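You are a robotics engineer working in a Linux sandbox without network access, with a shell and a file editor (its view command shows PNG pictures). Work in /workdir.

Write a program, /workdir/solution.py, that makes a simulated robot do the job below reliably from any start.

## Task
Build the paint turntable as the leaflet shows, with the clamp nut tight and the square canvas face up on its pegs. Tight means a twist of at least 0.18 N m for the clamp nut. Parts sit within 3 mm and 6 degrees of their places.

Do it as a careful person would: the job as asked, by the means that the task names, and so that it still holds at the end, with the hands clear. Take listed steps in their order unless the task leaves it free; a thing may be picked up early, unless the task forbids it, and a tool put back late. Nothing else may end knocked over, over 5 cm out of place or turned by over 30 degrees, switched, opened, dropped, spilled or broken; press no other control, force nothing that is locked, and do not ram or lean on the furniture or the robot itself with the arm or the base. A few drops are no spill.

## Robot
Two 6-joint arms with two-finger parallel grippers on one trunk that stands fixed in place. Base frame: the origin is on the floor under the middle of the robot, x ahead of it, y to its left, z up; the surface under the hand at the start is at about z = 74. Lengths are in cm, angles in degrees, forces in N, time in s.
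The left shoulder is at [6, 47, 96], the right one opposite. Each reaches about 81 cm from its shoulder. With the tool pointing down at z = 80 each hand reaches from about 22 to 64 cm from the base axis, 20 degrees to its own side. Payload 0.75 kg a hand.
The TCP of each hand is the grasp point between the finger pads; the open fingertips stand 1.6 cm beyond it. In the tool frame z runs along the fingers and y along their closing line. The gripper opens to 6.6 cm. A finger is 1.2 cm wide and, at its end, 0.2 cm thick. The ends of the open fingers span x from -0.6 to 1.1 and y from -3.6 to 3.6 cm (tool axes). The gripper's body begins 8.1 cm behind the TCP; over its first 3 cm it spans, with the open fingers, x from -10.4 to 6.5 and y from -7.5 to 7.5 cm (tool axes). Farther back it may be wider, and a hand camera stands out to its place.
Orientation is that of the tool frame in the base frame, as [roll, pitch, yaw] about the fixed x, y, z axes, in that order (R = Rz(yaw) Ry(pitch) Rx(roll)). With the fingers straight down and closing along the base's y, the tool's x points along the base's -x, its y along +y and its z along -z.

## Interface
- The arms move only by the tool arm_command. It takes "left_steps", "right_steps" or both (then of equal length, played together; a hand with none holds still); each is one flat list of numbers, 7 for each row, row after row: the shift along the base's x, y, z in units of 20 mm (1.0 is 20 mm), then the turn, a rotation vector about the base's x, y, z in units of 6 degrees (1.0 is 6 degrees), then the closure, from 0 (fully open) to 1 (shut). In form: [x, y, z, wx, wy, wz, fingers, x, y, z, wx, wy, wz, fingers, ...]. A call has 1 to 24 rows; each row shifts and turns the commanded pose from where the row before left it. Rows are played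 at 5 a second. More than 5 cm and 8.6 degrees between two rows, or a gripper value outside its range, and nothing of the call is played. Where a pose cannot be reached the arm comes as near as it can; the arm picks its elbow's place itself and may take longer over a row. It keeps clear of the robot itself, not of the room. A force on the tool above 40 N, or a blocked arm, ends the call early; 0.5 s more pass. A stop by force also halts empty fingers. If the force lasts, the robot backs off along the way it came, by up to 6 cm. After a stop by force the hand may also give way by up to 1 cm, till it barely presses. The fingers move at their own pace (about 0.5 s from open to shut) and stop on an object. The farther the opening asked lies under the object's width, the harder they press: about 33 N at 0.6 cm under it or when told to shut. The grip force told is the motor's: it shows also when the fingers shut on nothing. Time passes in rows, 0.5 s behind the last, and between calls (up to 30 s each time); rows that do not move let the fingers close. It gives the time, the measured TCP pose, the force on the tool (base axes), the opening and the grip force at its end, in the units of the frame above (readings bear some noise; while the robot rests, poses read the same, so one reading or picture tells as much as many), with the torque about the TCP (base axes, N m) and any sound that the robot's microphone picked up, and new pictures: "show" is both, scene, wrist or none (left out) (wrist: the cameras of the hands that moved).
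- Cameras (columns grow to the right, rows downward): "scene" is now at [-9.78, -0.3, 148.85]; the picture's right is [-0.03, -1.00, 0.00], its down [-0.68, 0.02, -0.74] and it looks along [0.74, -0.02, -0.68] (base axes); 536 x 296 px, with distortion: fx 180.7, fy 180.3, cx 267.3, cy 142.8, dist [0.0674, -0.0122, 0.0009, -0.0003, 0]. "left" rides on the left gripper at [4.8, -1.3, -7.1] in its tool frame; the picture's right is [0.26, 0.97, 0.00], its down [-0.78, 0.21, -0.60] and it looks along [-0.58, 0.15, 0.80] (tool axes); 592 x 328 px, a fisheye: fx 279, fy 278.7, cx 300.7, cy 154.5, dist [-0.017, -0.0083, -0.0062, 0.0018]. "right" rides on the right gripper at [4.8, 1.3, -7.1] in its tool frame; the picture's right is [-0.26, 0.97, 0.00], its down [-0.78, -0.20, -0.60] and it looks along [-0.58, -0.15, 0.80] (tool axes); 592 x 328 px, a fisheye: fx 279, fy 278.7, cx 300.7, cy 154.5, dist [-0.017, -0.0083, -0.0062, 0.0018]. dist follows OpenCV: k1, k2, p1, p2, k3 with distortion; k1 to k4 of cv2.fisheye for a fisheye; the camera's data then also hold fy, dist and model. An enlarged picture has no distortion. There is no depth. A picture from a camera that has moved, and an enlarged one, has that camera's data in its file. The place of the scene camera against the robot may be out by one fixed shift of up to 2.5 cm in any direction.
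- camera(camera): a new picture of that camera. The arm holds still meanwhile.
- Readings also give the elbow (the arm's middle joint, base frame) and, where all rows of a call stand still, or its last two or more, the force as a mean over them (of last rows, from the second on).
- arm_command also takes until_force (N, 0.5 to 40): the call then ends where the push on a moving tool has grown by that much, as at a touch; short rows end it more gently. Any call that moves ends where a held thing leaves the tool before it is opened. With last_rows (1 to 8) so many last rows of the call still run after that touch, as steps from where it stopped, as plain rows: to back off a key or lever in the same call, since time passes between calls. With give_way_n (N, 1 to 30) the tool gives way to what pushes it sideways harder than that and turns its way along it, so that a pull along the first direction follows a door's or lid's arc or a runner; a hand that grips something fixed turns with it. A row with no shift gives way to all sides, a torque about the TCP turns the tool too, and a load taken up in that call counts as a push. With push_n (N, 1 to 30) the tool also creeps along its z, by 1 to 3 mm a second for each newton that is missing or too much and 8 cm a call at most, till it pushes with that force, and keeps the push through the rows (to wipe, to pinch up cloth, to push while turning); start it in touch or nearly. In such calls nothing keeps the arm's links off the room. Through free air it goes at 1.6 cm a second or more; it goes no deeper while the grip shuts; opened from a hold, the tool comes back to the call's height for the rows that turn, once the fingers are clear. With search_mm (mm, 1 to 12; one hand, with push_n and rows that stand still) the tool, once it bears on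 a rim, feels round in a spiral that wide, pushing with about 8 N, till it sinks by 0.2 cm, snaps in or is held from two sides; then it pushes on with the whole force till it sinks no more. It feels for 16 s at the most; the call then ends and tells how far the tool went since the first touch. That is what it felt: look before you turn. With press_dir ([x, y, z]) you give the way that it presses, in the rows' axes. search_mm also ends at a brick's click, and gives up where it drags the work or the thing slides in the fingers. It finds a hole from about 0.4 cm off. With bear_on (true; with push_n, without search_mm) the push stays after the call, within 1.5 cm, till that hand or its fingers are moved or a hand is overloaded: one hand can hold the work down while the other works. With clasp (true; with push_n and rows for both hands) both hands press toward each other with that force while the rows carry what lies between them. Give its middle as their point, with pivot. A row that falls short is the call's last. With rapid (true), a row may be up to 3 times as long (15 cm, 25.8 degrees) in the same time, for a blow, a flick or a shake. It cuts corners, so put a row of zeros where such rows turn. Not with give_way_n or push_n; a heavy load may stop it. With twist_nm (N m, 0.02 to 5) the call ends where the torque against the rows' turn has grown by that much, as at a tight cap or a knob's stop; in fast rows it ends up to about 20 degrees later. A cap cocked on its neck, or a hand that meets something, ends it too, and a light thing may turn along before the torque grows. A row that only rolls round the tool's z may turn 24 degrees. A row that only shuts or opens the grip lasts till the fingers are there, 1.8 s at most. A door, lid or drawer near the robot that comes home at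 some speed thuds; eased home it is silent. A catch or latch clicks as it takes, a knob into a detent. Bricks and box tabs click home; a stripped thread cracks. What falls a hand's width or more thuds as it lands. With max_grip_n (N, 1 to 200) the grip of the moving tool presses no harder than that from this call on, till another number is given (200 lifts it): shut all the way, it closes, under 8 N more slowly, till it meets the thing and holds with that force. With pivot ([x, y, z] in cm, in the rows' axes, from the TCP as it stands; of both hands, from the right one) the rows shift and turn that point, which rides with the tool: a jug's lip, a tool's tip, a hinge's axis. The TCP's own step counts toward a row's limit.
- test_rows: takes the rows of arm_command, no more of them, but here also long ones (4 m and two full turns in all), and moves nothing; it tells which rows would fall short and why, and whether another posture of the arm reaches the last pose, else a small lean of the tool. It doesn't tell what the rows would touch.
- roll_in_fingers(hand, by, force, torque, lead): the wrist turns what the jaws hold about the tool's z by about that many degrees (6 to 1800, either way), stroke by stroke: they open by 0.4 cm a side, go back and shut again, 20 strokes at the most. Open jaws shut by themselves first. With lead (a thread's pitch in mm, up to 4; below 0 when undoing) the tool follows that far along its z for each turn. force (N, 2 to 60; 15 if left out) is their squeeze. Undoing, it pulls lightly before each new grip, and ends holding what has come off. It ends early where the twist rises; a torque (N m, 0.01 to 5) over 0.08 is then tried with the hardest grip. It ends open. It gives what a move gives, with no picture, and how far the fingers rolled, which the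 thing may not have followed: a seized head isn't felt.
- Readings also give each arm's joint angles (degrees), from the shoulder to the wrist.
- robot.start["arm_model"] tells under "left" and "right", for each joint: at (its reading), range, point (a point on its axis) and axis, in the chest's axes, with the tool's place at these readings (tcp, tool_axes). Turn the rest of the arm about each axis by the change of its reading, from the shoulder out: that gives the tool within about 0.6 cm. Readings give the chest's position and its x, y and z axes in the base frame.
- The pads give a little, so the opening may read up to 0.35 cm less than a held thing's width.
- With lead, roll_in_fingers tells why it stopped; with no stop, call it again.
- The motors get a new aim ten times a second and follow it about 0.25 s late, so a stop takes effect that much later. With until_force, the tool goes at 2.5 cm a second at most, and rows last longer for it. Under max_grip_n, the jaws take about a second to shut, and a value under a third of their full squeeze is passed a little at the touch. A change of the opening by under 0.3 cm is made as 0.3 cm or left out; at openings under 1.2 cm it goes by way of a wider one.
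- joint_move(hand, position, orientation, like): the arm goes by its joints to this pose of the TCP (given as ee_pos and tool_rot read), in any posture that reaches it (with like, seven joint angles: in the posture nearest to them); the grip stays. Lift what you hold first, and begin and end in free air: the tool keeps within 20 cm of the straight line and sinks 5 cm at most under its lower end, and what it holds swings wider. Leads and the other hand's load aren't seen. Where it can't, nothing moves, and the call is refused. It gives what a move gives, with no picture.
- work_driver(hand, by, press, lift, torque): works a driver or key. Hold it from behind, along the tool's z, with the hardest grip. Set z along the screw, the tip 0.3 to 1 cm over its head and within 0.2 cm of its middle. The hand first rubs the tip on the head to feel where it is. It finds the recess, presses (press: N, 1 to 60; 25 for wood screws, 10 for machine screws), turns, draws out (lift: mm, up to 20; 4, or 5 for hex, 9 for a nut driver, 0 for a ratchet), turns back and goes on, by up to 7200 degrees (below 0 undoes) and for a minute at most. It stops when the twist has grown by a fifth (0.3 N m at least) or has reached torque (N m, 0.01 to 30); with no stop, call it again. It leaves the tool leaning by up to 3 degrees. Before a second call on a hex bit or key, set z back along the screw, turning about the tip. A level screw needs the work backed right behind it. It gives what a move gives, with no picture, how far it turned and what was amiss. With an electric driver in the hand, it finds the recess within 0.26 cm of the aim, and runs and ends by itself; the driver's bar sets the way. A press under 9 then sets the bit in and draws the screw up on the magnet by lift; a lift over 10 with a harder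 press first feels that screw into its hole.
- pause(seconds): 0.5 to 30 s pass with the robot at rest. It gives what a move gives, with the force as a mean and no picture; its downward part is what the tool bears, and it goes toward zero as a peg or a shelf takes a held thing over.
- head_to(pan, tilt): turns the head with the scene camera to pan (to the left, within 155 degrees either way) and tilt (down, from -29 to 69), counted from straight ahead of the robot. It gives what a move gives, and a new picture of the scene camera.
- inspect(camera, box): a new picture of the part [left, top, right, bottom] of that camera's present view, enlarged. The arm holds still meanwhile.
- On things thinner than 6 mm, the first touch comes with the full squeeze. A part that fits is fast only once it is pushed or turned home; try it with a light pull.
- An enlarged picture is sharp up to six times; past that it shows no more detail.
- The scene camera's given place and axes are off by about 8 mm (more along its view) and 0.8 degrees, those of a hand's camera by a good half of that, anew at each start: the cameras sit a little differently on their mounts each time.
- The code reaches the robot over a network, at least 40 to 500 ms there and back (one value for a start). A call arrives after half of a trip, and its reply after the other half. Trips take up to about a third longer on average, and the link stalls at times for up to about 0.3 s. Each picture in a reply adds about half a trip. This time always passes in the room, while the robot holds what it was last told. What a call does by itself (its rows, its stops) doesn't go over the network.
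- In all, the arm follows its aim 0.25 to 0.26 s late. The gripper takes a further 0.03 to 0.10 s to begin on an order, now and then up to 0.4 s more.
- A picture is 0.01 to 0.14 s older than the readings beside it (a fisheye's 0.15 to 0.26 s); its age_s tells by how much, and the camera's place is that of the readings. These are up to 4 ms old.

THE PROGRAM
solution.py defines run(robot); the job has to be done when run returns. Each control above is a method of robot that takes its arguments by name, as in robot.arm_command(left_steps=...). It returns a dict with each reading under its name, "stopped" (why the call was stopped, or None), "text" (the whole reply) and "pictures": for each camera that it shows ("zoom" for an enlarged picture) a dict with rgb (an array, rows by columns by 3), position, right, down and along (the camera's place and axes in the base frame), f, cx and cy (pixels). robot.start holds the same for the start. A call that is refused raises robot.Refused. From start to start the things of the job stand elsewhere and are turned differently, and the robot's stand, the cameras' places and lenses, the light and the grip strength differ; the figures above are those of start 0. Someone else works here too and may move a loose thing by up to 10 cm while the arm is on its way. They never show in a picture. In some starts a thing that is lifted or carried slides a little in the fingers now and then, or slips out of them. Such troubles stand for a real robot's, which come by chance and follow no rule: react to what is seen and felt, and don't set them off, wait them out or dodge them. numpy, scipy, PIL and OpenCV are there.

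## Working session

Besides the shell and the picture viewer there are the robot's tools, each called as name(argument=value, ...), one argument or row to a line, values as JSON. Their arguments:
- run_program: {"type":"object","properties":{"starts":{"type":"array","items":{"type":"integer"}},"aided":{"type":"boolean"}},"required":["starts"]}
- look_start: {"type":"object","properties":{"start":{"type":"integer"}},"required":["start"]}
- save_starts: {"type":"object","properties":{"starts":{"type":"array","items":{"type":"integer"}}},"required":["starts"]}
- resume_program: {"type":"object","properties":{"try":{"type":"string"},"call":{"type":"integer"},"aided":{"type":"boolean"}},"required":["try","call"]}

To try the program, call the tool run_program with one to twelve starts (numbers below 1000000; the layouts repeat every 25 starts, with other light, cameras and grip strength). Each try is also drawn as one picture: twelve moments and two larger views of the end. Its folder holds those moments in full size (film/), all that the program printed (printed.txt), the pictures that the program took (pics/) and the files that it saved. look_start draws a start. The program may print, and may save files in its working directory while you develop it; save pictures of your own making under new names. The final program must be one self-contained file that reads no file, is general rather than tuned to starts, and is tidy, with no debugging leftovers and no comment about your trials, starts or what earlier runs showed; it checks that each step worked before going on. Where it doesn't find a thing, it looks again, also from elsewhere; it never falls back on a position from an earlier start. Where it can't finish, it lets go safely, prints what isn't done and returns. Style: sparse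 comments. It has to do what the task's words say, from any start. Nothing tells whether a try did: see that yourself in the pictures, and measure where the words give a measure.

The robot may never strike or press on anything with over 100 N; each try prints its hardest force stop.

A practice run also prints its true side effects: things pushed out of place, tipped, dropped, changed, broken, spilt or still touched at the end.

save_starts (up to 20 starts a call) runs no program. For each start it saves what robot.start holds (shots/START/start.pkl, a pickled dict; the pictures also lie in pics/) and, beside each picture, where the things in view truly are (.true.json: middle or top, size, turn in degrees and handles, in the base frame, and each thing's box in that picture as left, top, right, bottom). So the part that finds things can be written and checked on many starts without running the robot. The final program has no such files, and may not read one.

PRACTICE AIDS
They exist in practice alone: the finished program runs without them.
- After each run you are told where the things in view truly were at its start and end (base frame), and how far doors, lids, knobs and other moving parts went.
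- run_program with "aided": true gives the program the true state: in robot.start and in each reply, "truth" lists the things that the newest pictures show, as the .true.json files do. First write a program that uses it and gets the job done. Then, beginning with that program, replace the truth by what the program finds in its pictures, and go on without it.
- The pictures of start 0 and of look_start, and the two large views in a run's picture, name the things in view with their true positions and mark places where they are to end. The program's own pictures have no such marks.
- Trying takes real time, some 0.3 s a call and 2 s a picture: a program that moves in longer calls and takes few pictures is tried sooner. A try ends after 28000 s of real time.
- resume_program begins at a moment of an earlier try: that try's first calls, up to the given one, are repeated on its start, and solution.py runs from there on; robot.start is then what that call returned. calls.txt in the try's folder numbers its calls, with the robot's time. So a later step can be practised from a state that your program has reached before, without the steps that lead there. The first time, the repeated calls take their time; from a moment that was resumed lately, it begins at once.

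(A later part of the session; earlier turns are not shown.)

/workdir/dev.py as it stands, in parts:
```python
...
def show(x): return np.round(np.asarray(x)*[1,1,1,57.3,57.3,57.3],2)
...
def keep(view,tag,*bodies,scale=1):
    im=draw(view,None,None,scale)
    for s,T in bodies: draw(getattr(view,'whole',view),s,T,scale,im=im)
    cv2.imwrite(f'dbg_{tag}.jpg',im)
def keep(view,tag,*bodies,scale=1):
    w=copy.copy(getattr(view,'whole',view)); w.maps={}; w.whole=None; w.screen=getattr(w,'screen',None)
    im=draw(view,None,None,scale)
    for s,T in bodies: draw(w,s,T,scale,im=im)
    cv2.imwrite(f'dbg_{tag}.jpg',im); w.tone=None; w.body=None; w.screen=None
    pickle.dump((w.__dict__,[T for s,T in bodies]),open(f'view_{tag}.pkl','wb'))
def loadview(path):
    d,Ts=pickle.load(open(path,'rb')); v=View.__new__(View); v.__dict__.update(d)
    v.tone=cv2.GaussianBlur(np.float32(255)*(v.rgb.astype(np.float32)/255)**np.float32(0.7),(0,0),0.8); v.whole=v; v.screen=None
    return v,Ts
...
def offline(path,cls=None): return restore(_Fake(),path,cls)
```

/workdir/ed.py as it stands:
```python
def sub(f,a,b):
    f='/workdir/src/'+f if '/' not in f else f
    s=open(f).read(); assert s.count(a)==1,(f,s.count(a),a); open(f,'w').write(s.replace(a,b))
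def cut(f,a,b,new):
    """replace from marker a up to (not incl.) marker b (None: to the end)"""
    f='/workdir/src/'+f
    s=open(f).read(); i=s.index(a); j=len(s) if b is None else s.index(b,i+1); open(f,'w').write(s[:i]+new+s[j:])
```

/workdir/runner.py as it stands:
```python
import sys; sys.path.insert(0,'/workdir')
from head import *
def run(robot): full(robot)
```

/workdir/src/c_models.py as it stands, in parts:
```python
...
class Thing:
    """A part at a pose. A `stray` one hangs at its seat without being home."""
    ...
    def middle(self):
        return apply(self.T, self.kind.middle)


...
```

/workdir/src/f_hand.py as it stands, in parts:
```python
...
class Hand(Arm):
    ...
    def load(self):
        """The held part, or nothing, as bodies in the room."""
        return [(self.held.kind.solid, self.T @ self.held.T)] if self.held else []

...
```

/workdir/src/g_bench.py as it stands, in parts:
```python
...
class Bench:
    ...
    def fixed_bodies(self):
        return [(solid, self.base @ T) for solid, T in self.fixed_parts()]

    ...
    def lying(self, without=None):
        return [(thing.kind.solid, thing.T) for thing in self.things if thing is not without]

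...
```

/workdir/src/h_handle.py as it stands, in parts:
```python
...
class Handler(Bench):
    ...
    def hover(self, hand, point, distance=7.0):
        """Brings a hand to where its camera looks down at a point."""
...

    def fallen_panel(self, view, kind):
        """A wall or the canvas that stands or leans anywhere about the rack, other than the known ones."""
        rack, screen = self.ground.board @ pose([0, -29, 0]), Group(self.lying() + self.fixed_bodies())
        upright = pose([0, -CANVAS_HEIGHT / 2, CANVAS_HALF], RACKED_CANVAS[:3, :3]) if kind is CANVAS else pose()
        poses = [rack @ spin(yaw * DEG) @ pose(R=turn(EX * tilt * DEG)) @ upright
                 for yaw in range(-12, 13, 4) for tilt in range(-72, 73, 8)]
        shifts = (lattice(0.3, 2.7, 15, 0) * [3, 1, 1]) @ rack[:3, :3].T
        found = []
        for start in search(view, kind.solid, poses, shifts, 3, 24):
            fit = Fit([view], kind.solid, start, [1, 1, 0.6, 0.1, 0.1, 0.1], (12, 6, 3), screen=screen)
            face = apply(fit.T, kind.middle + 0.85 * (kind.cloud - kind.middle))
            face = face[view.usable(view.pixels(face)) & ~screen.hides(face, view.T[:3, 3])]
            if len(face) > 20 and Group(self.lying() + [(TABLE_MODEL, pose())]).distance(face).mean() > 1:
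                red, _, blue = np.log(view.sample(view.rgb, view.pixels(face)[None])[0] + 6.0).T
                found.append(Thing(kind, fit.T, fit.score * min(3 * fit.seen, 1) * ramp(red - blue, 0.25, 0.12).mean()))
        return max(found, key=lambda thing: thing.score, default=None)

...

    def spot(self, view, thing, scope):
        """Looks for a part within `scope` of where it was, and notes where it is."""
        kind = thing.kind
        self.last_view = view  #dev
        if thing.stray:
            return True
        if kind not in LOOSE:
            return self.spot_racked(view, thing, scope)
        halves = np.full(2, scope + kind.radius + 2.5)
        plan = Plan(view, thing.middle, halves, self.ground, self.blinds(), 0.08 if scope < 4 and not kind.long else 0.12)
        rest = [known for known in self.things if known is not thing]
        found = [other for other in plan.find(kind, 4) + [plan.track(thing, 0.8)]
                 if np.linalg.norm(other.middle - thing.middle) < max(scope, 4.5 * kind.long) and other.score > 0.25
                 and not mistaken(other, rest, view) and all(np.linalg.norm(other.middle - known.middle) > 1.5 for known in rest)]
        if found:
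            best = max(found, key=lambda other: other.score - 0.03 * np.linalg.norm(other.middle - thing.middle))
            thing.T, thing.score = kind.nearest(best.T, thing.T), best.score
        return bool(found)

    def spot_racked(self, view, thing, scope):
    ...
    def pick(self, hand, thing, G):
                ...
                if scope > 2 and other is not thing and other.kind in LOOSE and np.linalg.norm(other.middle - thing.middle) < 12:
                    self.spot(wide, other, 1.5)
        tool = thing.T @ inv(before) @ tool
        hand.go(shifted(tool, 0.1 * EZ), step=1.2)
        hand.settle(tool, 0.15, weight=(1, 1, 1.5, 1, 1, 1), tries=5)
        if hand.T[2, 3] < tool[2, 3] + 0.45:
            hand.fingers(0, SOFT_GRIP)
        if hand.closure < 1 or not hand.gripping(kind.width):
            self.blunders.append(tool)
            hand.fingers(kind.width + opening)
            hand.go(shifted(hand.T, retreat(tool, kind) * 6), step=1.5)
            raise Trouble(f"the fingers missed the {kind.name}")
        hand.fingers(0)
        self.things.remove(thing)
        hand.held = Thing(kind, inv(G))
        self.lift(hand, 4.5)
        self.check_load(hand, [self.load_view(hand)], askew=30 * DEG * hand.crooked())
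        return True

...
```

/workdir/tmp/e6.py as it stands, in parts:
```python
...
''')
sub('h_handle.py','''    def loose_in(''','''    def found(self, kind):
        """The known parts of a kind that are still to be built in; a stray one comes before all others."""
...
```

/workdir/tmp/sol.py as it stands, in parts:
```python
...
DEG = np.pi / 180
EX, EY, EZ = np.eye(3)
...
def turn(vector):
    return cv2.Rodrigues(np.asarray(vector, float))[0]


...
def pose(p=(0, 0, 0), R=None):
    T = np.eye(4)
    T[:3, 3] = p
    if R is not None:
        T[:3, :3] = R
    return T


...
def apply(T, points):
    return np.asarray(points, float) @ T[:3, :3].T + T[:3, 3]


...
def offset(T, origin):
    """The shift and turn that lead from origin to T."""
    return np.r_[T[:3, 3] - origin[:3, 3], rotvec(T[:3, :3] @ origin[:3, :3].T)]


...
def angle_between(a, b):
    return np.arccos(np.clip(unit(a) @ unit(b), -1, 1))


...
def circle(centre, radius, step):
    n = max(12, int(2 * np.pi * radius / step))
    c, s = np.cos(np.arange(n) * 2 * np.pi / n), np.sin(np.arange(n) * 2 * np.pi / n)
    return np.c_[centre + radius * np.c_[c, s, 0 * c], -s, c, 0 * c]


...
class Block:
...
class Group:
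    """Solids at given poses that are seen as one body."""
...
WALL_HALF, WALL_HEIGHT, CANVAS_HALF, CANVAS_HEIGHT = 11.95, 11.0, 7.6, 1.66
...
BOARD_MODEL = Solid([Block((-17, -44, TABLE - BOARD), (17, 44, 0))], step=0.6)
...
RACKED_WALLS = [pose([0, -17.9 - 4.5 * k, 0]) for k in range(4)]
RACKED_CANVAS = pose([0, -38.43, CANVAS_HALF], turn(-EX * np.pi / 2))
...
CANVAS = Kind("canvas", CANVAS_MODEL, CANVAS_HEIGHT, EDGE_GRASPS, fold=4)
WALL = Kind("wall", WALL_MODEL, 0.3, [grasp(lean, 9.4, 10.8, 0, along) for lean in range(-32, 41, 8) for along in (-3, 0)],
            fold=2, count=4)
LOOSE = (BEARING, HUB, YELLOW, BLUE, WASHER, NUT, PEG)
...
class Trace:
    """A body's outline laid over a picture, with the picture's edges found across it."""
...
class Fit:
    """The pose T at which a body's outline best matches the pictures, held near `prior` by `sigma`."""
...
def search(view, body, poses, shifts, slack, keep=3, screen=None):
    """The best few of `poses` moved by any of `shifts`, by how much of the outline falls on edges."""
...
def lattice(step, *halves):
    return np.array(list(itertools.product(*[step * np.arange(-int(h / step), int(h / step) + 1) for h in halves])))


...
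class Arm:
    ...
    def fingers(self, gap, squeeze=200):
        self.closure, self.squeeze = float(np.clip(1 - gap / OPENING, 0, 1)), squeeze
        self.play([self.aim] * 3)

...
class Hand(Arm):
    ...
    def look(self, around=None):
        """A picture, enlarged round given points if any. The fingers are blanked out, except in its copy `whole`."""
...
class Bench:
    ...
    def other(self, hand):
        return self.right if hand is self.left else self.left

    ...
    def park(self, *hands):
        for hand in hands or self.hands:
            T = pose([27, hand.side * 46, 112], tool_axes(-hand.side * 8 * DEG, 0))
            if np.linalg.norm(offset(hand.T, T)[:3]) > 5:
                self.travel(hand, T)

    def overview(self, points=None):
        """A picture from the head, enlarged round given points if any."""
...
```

```bash
cd /workdir && cat > tmp/p1.py <<'EOF'
from dev import *
def fallen_panel(self, views, kind):
    rack, screen = self.ground.board @ pose([0, -29, 0]), Group(self.lying() + self.fixed_bodies())
    upright = pose([0, -CANVAS_HEIGHT / 2, CANVAS_HALF], RACKED_CANVAS[:3, :3]) if kind is CANVAS else pose()
    poses = [rack @ pose(EZ * z, turn(EX * tilt * DEG)) @ upright for z in (0, 1.5) for tilt in range(-72, 73, 4)]
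    shifts = (lattice(0.25, 2.7, 15, 0) * [3, 1, 1]) @ rack[:3, :3].T
    for view in views:
        for solid, T in self.lying() + [(BOARD_MODEL, self.ground.board)]:
            trace = Trace(view, solid, Fit([view], solid, T, [0.3] * 3 + [0.02] * 3, (8, 4), screen=screen).T, 1, screen)
            for uv in trace.uv:
                cv2.circle(view.blind, np.rint(uv).astype(int), 3, 1, -1)
    found = []
    for start in [T for view in views for T in search(view, kind.solid, poses, shifts, 3, 10)]:
        fit = Fit(views, kind.solid, start, [1, 1, 0.6, 0.1, 0.1, 0.1], (12, 8, 5), screen=screen)
        own = [Fit([view], kind.solid, fit.T, [0.1] * 3 + [0.005] * 3, (4,), screen=screen) for view in views]
        found.append((np.mean([(f.score - 0.3) * f.seen for f in own]), fit.T, [(round(f.score,2),round(f.seen,2)) for f in own]))
    return sorted(found,key=lambda f:-f[0])
for s in sys.argv[1:]:
  for n in range(5):
    d=f'runs/073_start{s}'
    if not os.path.exists(f'{d}/state_drop{n}.pkl'): continue
    b=offline(f'{d}/state_drop{n}.pkl',Job); kind=CANVAS if n==0 else WALL
    tr=[t for t in pickle.load(open(f'{d}/truth{n}_28.pkl','rb')) if t['name'] in('splash wall','square canvas')]
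    b.things=[t for t in b.things if not getattr(t,'done',0) and t.kind not in LOOSE]
    views=[loadview(f'{d}/view_drop{n}_{y}.pkl')[0] for y in (28,37,20)]
    for v in views:
        mask=np.zeros_like(v.blind)
    # earlier drops: take from truth
    miss=[t for t in tr if min([np.linalg.norm(k.middle-t['centre']) for k in b.things]+[9])>1.0]
    print(s,n,'unknown',[(t['name'][-6:],t['centre'],t['tilt']) for t in miss])
    t0=time.time(); f=fallen_panel(b,views,kind); seen=[]
    for sc,T,o in f:
        m=apply(T,kind.middle)
        if any(np.linalg.norm(m-x)<1 for x in seen): continue
        seen.append(m)
        if len(seen)>4: break
        print('    %.2f'%sc,m,'tilt %.0f'%(angle_between(T[:3,2],EZ)/DEG),o,'OK' if any(np.linalg.norm(m-t['centre'])<1.3 for t in miss) else '')
    print('    %.0fs'%(time.time()-t0))
EOF
(python - 3 2 < tmp/p1.py > tmp/p1a.txt 2>&1 & python - 10 4 < tmp/p1.py > tmp/p1b.txt 2>&1; wait); cat tmp/p1a.txt tmp/p1b.txt | sed 's/np.float64//g'
```

```text
3 0 unknown [('canvas', [41.6, -41.5, 82.5], 90)]
    0.27 [ 40.88 -41.93  82.21] tilt 89 [((0.76), 0.43), ((0.9), 0.59), ((0.84), 0.49)] OK
    0.13 [ 38.58 -40.23  84.17] tilt 89 [((0.03), 0.45), ((0.83), 0.57), ((0.83), 0.38)] 
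    0.11 [ 38.56 -40.22  82.14] tilt 90 [((0.16), 0.39), ((0.83), 0.55), ((0.58), 0.34)] 
    0.08 [ 43.32 -40.04  78.66] tilt 28 [((0.69), 0.58), ((0.13), 0.24), ((0.49), 0.27)] 
    14s
3 1 unknown [('canvas', [41.6, -41.5, 82.5], 90), ('h wall', [39.9, -26.2, 80.4], 3)]
    0.12 [ 45.39 -25.73  80.  ] tilt 4 [((0.44), 0.62), ((0.81), 0.25), ((0.52), 0.69)] 
    0.12 [ 45.06 -24.16  80.22] tilt 20 [((0.61), 0.44), ((0.78), 0.28), ((0.47), 0.54)] 
    0.11 [ 42.37 -24.09  80.53] tilt 21 [((0.55), 0.4), ((0.8), 0.26), ((0.5), 0.44)] 
    0.09 [ 45.73 -26.45  80.94] tilt 3 [((0.39), 0.63), ((0.58), 0.23), ((0.54), 0.62)] 
    14s
3 2 unknown [('canvas', [41.6, -41.5, 82.5], 90), ('h wall', [39.9, -26.2, 80.4], 3), ('h wall', [34.0, -35.4, 78.2], 54)]
    0.14 [ 45.86 -25.85  80.75] tilt 5 [((0.4), 0.65), ((0.59), 0.23), ((0.71), 0.68)] 
    0.14 [ 45.24 -25.65  79.87] tilt 4 [((0.48), 0.62), ((0.91), 0.22), ((0.54), 0.68)] 
    0.13 [ 44.3  -24.04  80.24] tilt 21 [((0.64), 0.42), ((0.97), 0.22), ((0.5), 0.48)] 
    0.12 [ 46.87 -25.84  80.95] tilt 7 [((0.36), 0.73), ((0.46), 0.29), ((0.68), 0.68)] 
    14s
3 3 unknown [('canvas', [41.6, -41.5, 82.5], 90), ('h wall', [39.9, -26.2, 80.4], 3), ('h wall', [41.1, -29.8, 79.9], 25), ('h wall', [34.0, -35.1, 77.8], 59)]
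    0.12 [ 45.09 -25.64  80.34] tilt 5 [((0.42), 0.68), ((0.66), 0.36), ((0.56), 0.62)] 
    0.12 [ 43.1  -28.18  81.3 ] tilt 55 [((0.55), 0.55), ((0.42), 0.46), ((0.59), 0.55)] 
    0.11 [ 46.58 -25.64  80.57] tilt 5 [((0.35), 0.79), ((0.56), 0.39), ((0.57), 0.73)] 
    0.11 [ 44.42 -28.22  81.34] tilt 55 [((0.53), 0.58), ((0.37), 0.49), ((0.59), 0.55)] 
    12s
3 4 unknown [('canvas', [41.6, -41.5, 82.5], 90), ('h wall', [40.6, -21.7, 80.4], 3), ('h wall', [39.9, -26.2, 80.4], 3), ('h wall', [41.1, -29.8, 79.9], 25), ('h wall', [34.0, -35.1, 77.8], 59)]
    0.22 [ 44.8  -24.03  80.12] tilt 21 [((0.77), 0.76), ((0.63), 0.39), ((0.55), 0.69)] 
    0.21 [ 43.39 -24.06  80.23] tilt 21 [((0.79), 0.7), ((0.63), 0.38), ((0.56), 0.64)] 
    0.16 [ 45.53 -25.46  80.02] tilt 6 [((0.47), 0.78), ((0.76), 0.38), ((0.55), 0.7)] 
    0.14 [ 47.79 -26.71  75.21] tilt 77 [((0.79), 0.8), ((0.32), 0.61), ((0.32), 0.66)] 
    14s
2 0 unknown [('canvas', [55.8, -47.5, 76.3], 12)]
    0.08 [ 56.28 -47.26  80.86] tilt 26 [((0.58), 0.49), ((0.33), 0.45), ((0.49), 0.48)] 
    0.07 [ 57.18 -45.93  81.32] tilt 44 [((0.72), 0.64), ((0.26), 0.52), ((0.16), 0.28)] 
    0.06 [ 57.3  -47.36  80.65] tilt 22 [((0.49), 0.58), ((0.32), 0.52), ((0.42), 0.43)] 
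    0.05 [ 50.25 -39.32  82.97] tilt 89 [((0.14), 0.34), ((0.84), 0.39), ((0.26), 0.32)] 
    14s
2 1 unknown [('canvas', [55.8, -47.5, 76.3], 12), ('h wall', [54.9, -30.7, 80.4], 3), ('h wall', [55.8, -35.8, 80.4], 3)]
    0.21 [ 55.86 -30.11  80.38] tilt 1 [((0.79), 0.57), ((0.85), 0.3), ((0.72), 0.44)] OK
    0.16 [ 56.95 -36.81  80.32] tilt 9 [((0.9), 0.59), ((0.48), 0.5), ((0.84), 0.05)] 
    0.08 [ 60.59 -24.71  77.61] tilt 79 [((0.54), 0.36), ((0.59), 0.26), ((0.45), 0.48)] 
    0.07 [ 64.33 -24.12  76.34] tilt 76 [((0.27), 0.35), ((0.47), 0.32), ((0.54), 0.67)] 
    13s
2 3 unknown [('canvas', [55.8, -47.5, 76.3], 12), ('h wall', [55.0, -26.8, 80.4], 3), ('h wall', [54.9, -30.7, 80.4], 3), ('h wall', [55.8, -35.8, 80.4], 3)]
    0.19 [ 55.89 -25.3   80.68] tilt 17 [((0.96), 0.58), ((0.6), 0.31), ((0.5), 0.56)] 
    0.19 [ 56.96 -25.3   80.68] tilt 17 [((0.9), 0.61), ((0.59), 0.31), ((0.47), 0.59)] 
    0.19 [ 55.82 -27.21  80.48] tilt 3 [((0.57), 0.58), ((0.59), 0.3), ((0.86), 0.55)] OK
    0.18 [ 54.35 -27.21  80.46] tilt 3 [((0.61), 0.53), ((0.59), 0.3), ((0.86), 0.5)] OK
    14s
10 0 unknown [('canvas', [45.9, -51.6, 82.5], 90)]
    0.20 [ 46.41 -52.28  82.22] tilt 93 [((0.63), 0.53), ((0.63), 0.56), ((0.79), 0.5)] OK
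    0.12 [ 46.12 -51.71  83.76] tilt 91 [((0.46), 0.5), ((0.61), 0.55), ((0.53), 0.52)] OK
    0.10 [ 47.82 -53.14  82.23] tilt 87 [((0.38), 0.62), ((0.38), 0.69), ((0.56), 0.71)] 
    0.09 [ 46.74 -51.22  79.04] tilt 36 [((0.74), 0.54), ((0.06), 0.49), ((0.66), 0.43)] 
    13s
10 1 unknown [('canvas', [45.9, -51.6, 82.5], 90), ('h wall', [45.8, -45.8, 80.4], 3)]
    0.20 [ 46.29 -47.45  80.29] tilt 12 [((0.84), 0.62), ((0.55), 0.56), ((0.57), 0.5)] 
    0.19 [ 47.84 -47.46  80.29] tilt 12 [((0.78), 0.67), ((0.5), 0.6), ((0.56), 0.49)] 
    0.16 [ 52.96 -50.46  76.87] tilt 70 [((0.31), 0.47), ((0.87), 0.7), ((0.48), 0.47)] 
    0.16 [ 50.1  -47.47  80.3 ] tilt 12 [((0.7), 0.66), ((0.45), 0.6), ((0.58), 0.44)] 
    14s
10 2 unknown [('canvas', [45.9, -51.6, 82.5], 90), ('h wall', [46.4, -30.4, 78.0], 70), ('h wall', [45.8, -45.8, 80.4], 3)]
    0.22 [ 46.16 -47.62  80.38] tilt 14 [((0.91), 0.62), ((0.52), 0.56), ((0.62), 0.5)] 
    0.21 [ 47.58 -47.62  80.4 ] tilt 14 [((0.86), 0.66), ((0.49), 0.59), ((0.58), 0.5)] 
    0.18 [ 49.06 -47.63  80.4 ] tilt 14 [((0.8), 0.63), ((0.46), 0.57), ((0.59), 0.44)] 
    0.15 [ 52.96 -50.31  77.05] tilt 69 [((0.28), 0.49), ((0.86), 0.72), ((0.42), 0.52)] 
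    13s
10 3 unknown [('canvas', [45.9, -51.6, 82.5], 90), ('h wall', [46.4, -30.4, 78.0], 70), ('h wall', [45.5, -36.8, 80.4], 3), ('h wall', [45.8, -45.8, 80.4], 3)]
    0.22 [ 46.36 -47.71  80.38] tilt 15 [((0.87), 0.63), ((0.53), 0.56), ((0.64), 0.5)] 
    0.16 [ 52.81 -50.34  76.96] tilt 70 [((0.3), 0.49), ((0.88), 0.7), ((0.46), 0.45)] 
    0.15 [ 53.13 -50.01  78.25] tilt 70 [((0.26), 0.51), ((0.85), 0.73), ((0.41), 0.54)] 
    0.13 [ 53.7  -50.46  76.39] tilt 76 [((0.21), 0.69), ((0.86), 0.73), ((0.39), 0.54)] 
    13s
10 4 unknown [('canvas', [45.9, -51.6, 82.5], 90), ('h wall', [46.4, -30.4, 78.0], 70), ('h wall', [45.5, -36.8, 80.4], 3), ('h wall', [45.5, -41.3, 80.4], 3), ('h wall', [45.8, -45.8, 80.4], 3)]
    0.22 [ 46.21 -47.57  80.4 ] tilt 14 [((0.94), 0.62), ((0.53), 0.56), ((0.58), 0.51)] 
    0.21 [ 46.74 -41.63  80.28] tilt 1 [((0.78), 0.6), ((0.72), 0.27), ((0.76), 0.5)] OK
    0.20 [ 47.68 -47.47  80.38] tilt 13 [((0.84), 0.66), ((0.49), 0.6), ((0.58), 0.5)] 
    0.17 [ 49.9  -47.48  80.4 ] tilt 13 [((0.77), 0.65), ((0.44), 0.6), ((0.6), 0.44)] 
    15s
4 0 unknown [('canvas', [50.9, -37.9, 82.9], 121)]
    0.24 [ 50.9  -37.84  82.71] tilt 121 [((0.83), 0.51), ((0.8), 0.45), ((0.71), 0.54)] OK
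    0.14 [ 51.54 -38.17  81.19] tilt 118 [((0.41), 0.51), ((0.69), 0.52), ((0.63), 0.49)] 
    0.10 [ 50.53 -36.52  83.55] tilt 114 [((0.44), 0.42), ((0.38), 0.46), ((0.82), 0.36)] 
    0.09 [ 52.73 -38.11  81.4 ] tilt 118 [((0.33), 0.6), ((0.44), 0.65), ((0.61), 0.55)] 
    15s
4 1 unknown [('canvas', [50.9, -37.9, 82.9], 121), ('h wall', [51.1, -22.3, 80.4], 3)]
    0.21 [ 52.   -21.48  80.43] tilt 11 [((0.59), 0.59), ((0.87), 0.23), ((0.8), 0.66)] OK
    0.13 [ 56.52 -28.02  76.9 ] tilt 69 [((0.76), 0.44), ((0.15), 0.25), ((0.71), 0.54)] 
    0.13 [ 57.63 -28.02  77.  ] tilt 69 [((0.72), 0.46), ((0.21), 0.28), ((0.68), 0.54)] 
    0.11 [ 56.6  -27.78  78.57] tilt 76 [((0.72), 0.65), ((0.1), 0.36), ((0.57), 0.55)] 
    13s
```

```bash
cd /workdir && cat > tmp/p2.py <<'EOF'
from dev import *
for s in sys.argv[1:]:
  for n in range(5):
    d=f'runs/073_start{s}'
    if not os.path.exists(f'{d}/state_drop{n}.pkl'): continue
    b=offline(f'{d}/state_drop{n}.pkl',Job); board=b.ground.board
    tr=[t for t in pickle.load(open(f'{d}/truth{n}_28.pkl','rb')) if t['name'] in('splash wall','square canvas')]
    views=[loadview(f'{d}/view_drop{n}_{y}.pkl')[0] for y in (20,28,37)]
    slots=[Thing(WALL,board@T) for T in RACKED_WALLS]+[Thing(CANVAS,board@RACKED_CANVAS)]
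    occ=[[t for t in tr if abs(t['centre'][1]-k.middle[1])<0.7 and abs(t['centre'][2]-k.middle[2])<0.2] for k in slots]
    out=[]
    for k,o in zip(slots,occ):
        b.things=[x for x,oo in zip(slots,occ) if oo]
        r=[]
        for v in views:
            th=Thing(k.kind,k.T,0); b.things=[x for x,oo in zip(slots,occ) if oo and x is not k]
            b.spot_racked(v,th,8); r.append('%.2f'%th.score+('(%+.1f)'%(th.middle[0]-o[0]['centre'][0]) if o and th.score else ''))
        out.append(('IN ' if o else '-- ')+' '.join(r))
    print(s,n,' | '.join(out))
EOF
(python - 3 2 < tmp/p2.py > tmp/p1a.txt 2>&1 & python - 10 4 < tmp/p2.py > tmp/p1b.txt 2>&1; wait); cat tmp/p1a.txt tmp/p1b.txt | sed 's/np.float64//g'; grep -h "spot.* \(wall\|canvas\)" runs/072_start1[357]/log.txt | cut -c1-130 | head -40
```

```text
3 0 IN 0.85(-0.1) 0.87(-0.6) 0.83(-0.7) | IN 0.86(-0.7) 0.77(-0.0) 0.90(-0.7) | IN 0.81(-0.5) 0.88(-0.7) 0.76(-0.2) | IN 0.75(-1.2) 0.84(-0.9) 0.83(-0.5) | IN 0.89(-1.2) 0.80(-0.8) 0.94(-2.1)
3 1 IN 0.83(-0.2) 0.85(-0.5) 0.83(-0.7) | IN 0.84(-0.7) 0.77(+0.0) 0.89(+0.2) | IN 0.73(-0.6) 0.88(-0.7) 0.82(-0.6) | IN 0.74(-1.1) 0.79(-0.8) 0.83(-0.3) | IN 0.79(-1.2) 0.75(-1.1) 0.97(-0.8)
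3 2 IN 0.84(-0.2) 0.84(-0.5) 0.84(-0.7) | IN 0.88(-0.7) 0.78(-0.4) 0.90(+0.2) | IN 0.84(-0.4) 0.75(-0.8) 0.66(-0.6) | -- 0.00 0.00 0.00 | IN 0.84(-1.3) 0.78(-0.8) 0.92(-1.2)
3 3 IN 0.84(-0.2) 0.82(-0.5) 0.83(-0.7) | IN 0.83(-0.5) 0.75(+0.0) 0.88(+0.1) | -- 0.00 0.48 0.45 | -- 0.00 0.00 0.00 | IN 0.81(-1.3) 0.76(-0.7) 0.87(-1.2)
3 4 IN 0.83(+0.0) 0.84(+0.1) 0.83(-0.5) | IN 0.70(+0.1) 0.77(+0.0) 0.87(+0.2) | -- 0.00 0.48 0.47 | -- 0.00 0.00 0.00 | IN 0.90(-1.2) 0.81(-0.7) 0.93(-0.9)
2 0 IN 0.87(+1.1) 0.94(+0.9) 0.86(+0.8) | IN 0.94(+0.9) 0.87(+1.0) 0.92(+0.8) | IN 0.79(+1.0) 0.89(+0.9) 0.73(+1.1) | IN 0.89(+0.7) 0.87(+1.0) 0.83(+1.3) | -- 0.00 0.39 0.00
2 1 IN 0.86(+1.0) 0.94(+0.9) 0.87(+0.8) | IN 0.92(+0.8) 0.85(+1.0) 0.93(+0.8) | IN 0.79(-0.1) 0.90(+1.1) 0.85(+1.9) | -- 0.87 0.55 0.65 | -- 0.00 0.39 0.00
2 3 IN 0.86(+1.2) 0.78(+1.2) 0.61(+0.8) | -- 0.61 0.71 0.54 | IN 0.80(-0.1) 0.89(+1.1) 0.80(+1.6) | -- 0.85 0.56 0.66 | -- 0.00 0.39 0.00
10 0 IN 0.88(+0.6) 0.77(+0.6) 0.91(+0.5) | IN 0.88(+0.3) 0.84(+0.6) 0.94(+0.8) | IN 0.78(-0.1) 0.95(+0.3) 0.82(+0.2) | IN 0.91(+0.1) 0.86(+0.3) 0.88(+0.4) | IN 0.89(-0.1) 0.83(+0.0) 0.90(+0.0)
10 1 IN 0.87(+0.5) 0.76(+0.7) 0.91(+0.6) | IN 0.92(+0.3) 0.83(+0.7) 0.91(+0.8) | IN 0.78(-0.1) 0.95(+0.3) 0.84(-0.1) | IN 0.62(+0.1) 0.56(-0.4) 0.62(+0.4) | IN 0.87(-0.1) 0.84(+0.0) 0.88(+0.1)
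10 2 -- 0.00 0.00 0.44 | IN 0.85(+0.3) 0.79(+0.8) 0.62(+0.7) | IN 0.79(-0.4) 0.95(+0.3) 0.83(-0.4) | IN 0.88(+0.1) 0.54(-0.4) 0.63(+0.4) | IN 0.87(-0.1) 0.84(-0.0) 0.90(+0.0)
10 3 -- 0.00 0.00 0.42 | IN 0.53(+0.1) 0.65(+0.5) 0.40(+0.4) | IN 0.77(-0.1) 0.94(+0.4) 0.84(+0.1) | IN 0.89(+0.2) 0.53(-0.3) 0.61(+0.4) | IN 0.87(-0.0) 0.85(+0.1) 0.90(+0.1)
10 4 -- 0.00 0.00 0.43 | IN 0.52(+0.0) 0.59(+1.6) 0.62(+0.5) | IN 0.57(-0.0) 0.75(+0.3) 0.66(+0.5) | IN 0.93(+0.4) 0.54(-0.4) 0.62(+0.4) | IN 0.89(-0.1) 0.84(+0.0) 0.89(+0.1)
4 0 IN 0.77(+0.0) 0.75(-0.0) 0.73(-0.2) | IN 0.69(-0.1) 0.62(-0.1) 0.52(-0.3) | IN 0.70(+0.5) 0.83(-0.0) 0.79(+0.1) | IN 0.62(-1.1) 0.67(-0.1) 0.37(-0.9) | -- 0.00 0.47 0.36
4 1 IN 0.63(-0.1) 0.69(-0.0) 0.55(-0.5) | IN 0.63(+0.0) 0.71(+0.2) 0.52(-0.3) | IN 0.68(+0.5) 0.85(-0.0) 0.87(-0.2) | IN 0.57(-1.8) 0.65(+0.1) 0.37(-0.4) | -- 0.00 0.45 0.00
   spot 852 canvas True 0.84[ 50.75 -42.51  82.5 ] tilt 89[([50.8, -41.6, 82.5], -90.0, 90)] 0.2s
   spot 854 canvas True 0.82[ 50.85 -42.54  82.45] tilt 89[([50.8, -41.6, 82.5], -90.0, 90)] 0.1s
   spot 893 wall True 0.87[ 51.14 -36.15  80.5 ] tilt 3[([50.8, -35.3, 80.4], 0.0, 3)] 0.2s
   spot 895 wall True 0.81[ 51.22 -36.21  80.55] tilt 4[([50.8, -35.3, 80.4], 0.0, 3)] 0.1s
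   spot 922 wall True 0.85[ 51.06 -31.67  80.47] tilt 3[([50.8, -30.8, 80.4], 0.0, 3)] 0.1s
   spot 924 wall True 0.82[ 50.99 -31.71  80.49] tilt 4[([50.8, -30.8, 80.4], 0.0, 3)] 0.2s
   spot 961 wall True 0.73[ 51.22 -27.14  80.48] tilt 3[([50.8, -26.3, 80.4], 0.0, 3)] 0.2s
   spot 963 wall True 0.78[ 51.77 -27.21  80.55] tilt 4[([50.8, -26.3, 80.4], 0.0, 3)] 0.1s
   spot 991 wall True 0.84[ 51.21 -22.66  80.48] tilt 3[([50.8, -21.8, 80.4], 0.0, 3)] 0.2s
   spot 993 wall True 0.84[ 51.66 -22.69  80.56] tilt 4[([50.8, -21.8, 80.4], 0.0, 3)] 0.1s
   spot 583 canvas True 0.82[ 46.1  -46.1   82.56] tilt 90[([45.8, -46.6, 82.5], -90.0, 90)] 0.1s
   spot 585 canvas True 0.80[ 46.1 -46.1  82.6] tilt 90[([45.8, -46.6, 82.5], -90.0, 90)] 0.1s
   spot 628 wall True 0.70[ 46.47 -39.93  80.44] tilt 2[([45.8, -40.3, 80.4], 0.0, 3)] 0.1s
   spot 630 wall True 0.81[ 46.28 -39.82  80.57] tilt 4[([45.8, -40.3, 80.4], 0.0, 3)] 0.1s
   spot 657 wall True 0.66[ 46.18 -35.35  80.44] tilt 1[([45.8, -35.8, 80.4], 0.0, 3)] 0.2s
   spot 659 wall True 0.79[ 46.05 -35.23  80.54] tilt 4[([45.8, -35.8, 80.4], 0.0, 3)] 0.1s
   spot 696 wall True 0.70[ 46.12 -30.91  80.43] tilt 2[([45.8, -31.3, 80.4], 0.0, 3)] 0.3s
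   spot 698 wall True 0.80[ 46.03 -30.76  80.55] tilt 4[([45.8, -31.3, 80.4], 0.0, 3)] 0.2s
   spot 727 wall True 0.95[ 45.92 -26.13  80.47] tilt 3[([45.8, -26.8, 80.4], 0.0, 3)] 0.3s
   spot 729 wall True 0.81[ 46.39 -26.19  80.55] tilt 4[([45.8, -26.8, 80.4], 0.0, 3)] 0.1s
   spot 720 canvas True 0.88[ 45.8  -46.67  82.54] tilt 90[([45.8, -46.6, 82.5], -90.0, 90)] 0.1s
   spot 722 canvas True 0.86[ 45.82 -46.72  82.52] tilt 90[([45.8, -46.6, 82.5], -90.0, 90)] 0.1s
   spot 791 wall True 0.83[ 46.06 -40.19  80.47] tilt 2[([45.8, -40.3, 80.4], 0.0, 3)] 0.2s
   spot 793 wall True 0.85[ 45.87 -40.37  80.56] tilt 3[([45.8, -40.3, 80.4], 0.0, 3)] 0.2s
   spot 819 wall True 0.93[ 45.97 -35.75  80.48] tilt 2[([45.8, -35.8, 80.4], 0.0, 3)] 0.1s
   spot 821 wall True 0.85[ 45.8  -35.87  80.56] tilt 3[([45.8, -35.8, 80.4], 0.0, 3)] 0.1s
   spot 857 wall True 0.70[ 46.25 -31.48  80.41] tilt 2[([45.8, -31.3, 80.4], 0.0, 3)] 0.1s
   spot 859 wall True 0.86[ 45.95 -31.35  80.51] tilt 3[([45.8, -31.3, 80.4], 0.0, 3)] 0.2s
   spot 896 wall True 0.98[ 46.01 -26.79  80.44] tilt 3[([45.8, -26.8, 80.4], 0.0, 3)] 0.2s
   spot 898 wall True 0.89[ 45.95 -26.84  80.49] tilt 3[([45.8, -26.8, 80.4], 0.0, 3)] 0.1s
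```

```bash
cd /workdir && cat > tmp/e.py <<'EOF'
from ed import *
cut('h_handle.py','    def fallen_panel(self, view, kind):','    def spot(self, view, thing, scope):','''    def leaning_panel(self, views, kind):
        """The wall or canvas about the rack that best explains the edges which the known panels leave over."""
        rack, screen = self.ground.board @ pose([0, -29, 0]), Group(self.lying() + self.fixed_bodies())
        for view, (solid, T) in itertools.product(views, self.lying() + [(BOARD_MODEL, self.ground.board)]):
            T = Fit([view], solid, T, [0.3] * 3 + [0.02] * 3, (8, 4), screen=screen).T
            for uv in Trace(view, solid, T, 1, screen).uv:
                cv2.circle(view.blind, np.rint(uv).astype(int), 3, 1, -1)
        upright = pose([0, -CANVAS_HEIGHT / 2, CANVAS_HALF], RACKED_CANVAS[:3, :3]) if kind is CANVAS else pose()
        poses = [rack @ pose(EZ * z, turn(EX * tilt * DEG)) @ upright for z in (0, 1.5) for tilt in range(-72, 73, 4)]
        shifts = (lattice(0.25, 2.7, 15, 0) * [3, 1, 1]) @ rack[:3, :3].T
        found = []
        for start in [T for view in views for T in search(view, kind.solid, poses, shifts, 3, 10)]:
            T = Fit(views, kind.solid, start, [1, 1, 0.6, 0.1, 0.1, 0.1], (12, 8, 5), screen=screen).T
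            fits = [Fit([view], kind.solid, T, [0.2] * 3 + [0.005] * 3, (6, 4), screen=screen) for view in views]
            found.append(Thing(kind, T, np.mean([(fit.score - 0.3) * fit.seen for fit in fits])))
        return max(found, key=lambda thing: thing.score)

    def hunt_panel(self, kind):
        """Looks for a wall or the canvas that has slipped: back in a free slot of the rack, or else leaning there."""
        board = self.ground.board
        for slot in RACKED_WALLS[::-1] if kind is WALL else [RACKED_CANVAS]:
            thing = Thing(kind, board @ slot)
            if all(abs((thing.middle - other.middle) @ board[:3, 1]) > 2 for other in self.things if other.kind not in LOOSE):
                self.hover(self.right, thing.middle + [-5, 0, 5], 12)
                if self.spot_racked(self.right.look(), thing, 8) and thing.score > 0.5:
                    self.things.append(thing)
                    return
        views = []
        for y in (-36, -22):
            self.hover(self.right, apply(board, [-6, y, 8]), 17)
            views.append(self.right.look())
        self.park()
        views.append(self.overview(apply(board, Block((-20, -50, 0), (20, -12, 15)).corners)))
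        for k, view in enumerate(views): keep(view, f'{self.robot.n}_lean{k}')  #dev
        thing = self.leaning_panel(views, kind)
        print('leaning', thing.middle, thing.score, show(offset(thing.T, pose())))  #dev
        self.things += [thing] * bool(thing.score > 0.13)

''')
sub('h_handle.py','''            self.blunders.append(tool)
            hand.fingers(kind.width + opening)
''','''            self.blunders.append(tool)
            self.things = [other for other in self.things if other is not thing or kind in LOOSE]
            hand.fingers(kind.width + opening)
''')
EOF
python - < tmp/e.py && python build.py tmp/sol.py && python tools/names.py tmp/sol.py | head; cp runner.py solution.py; cp -r src tmp/src_074
```

```text
2443 lines
unused local out_way in edges
unused local side in post_model
unused local way in post_model
unused local headings in __init__
unused local now in slopes
unused local slopes in find
unused local blade in shape
unused local points in room
unused local places in travel
unused local eye in sight_station
```

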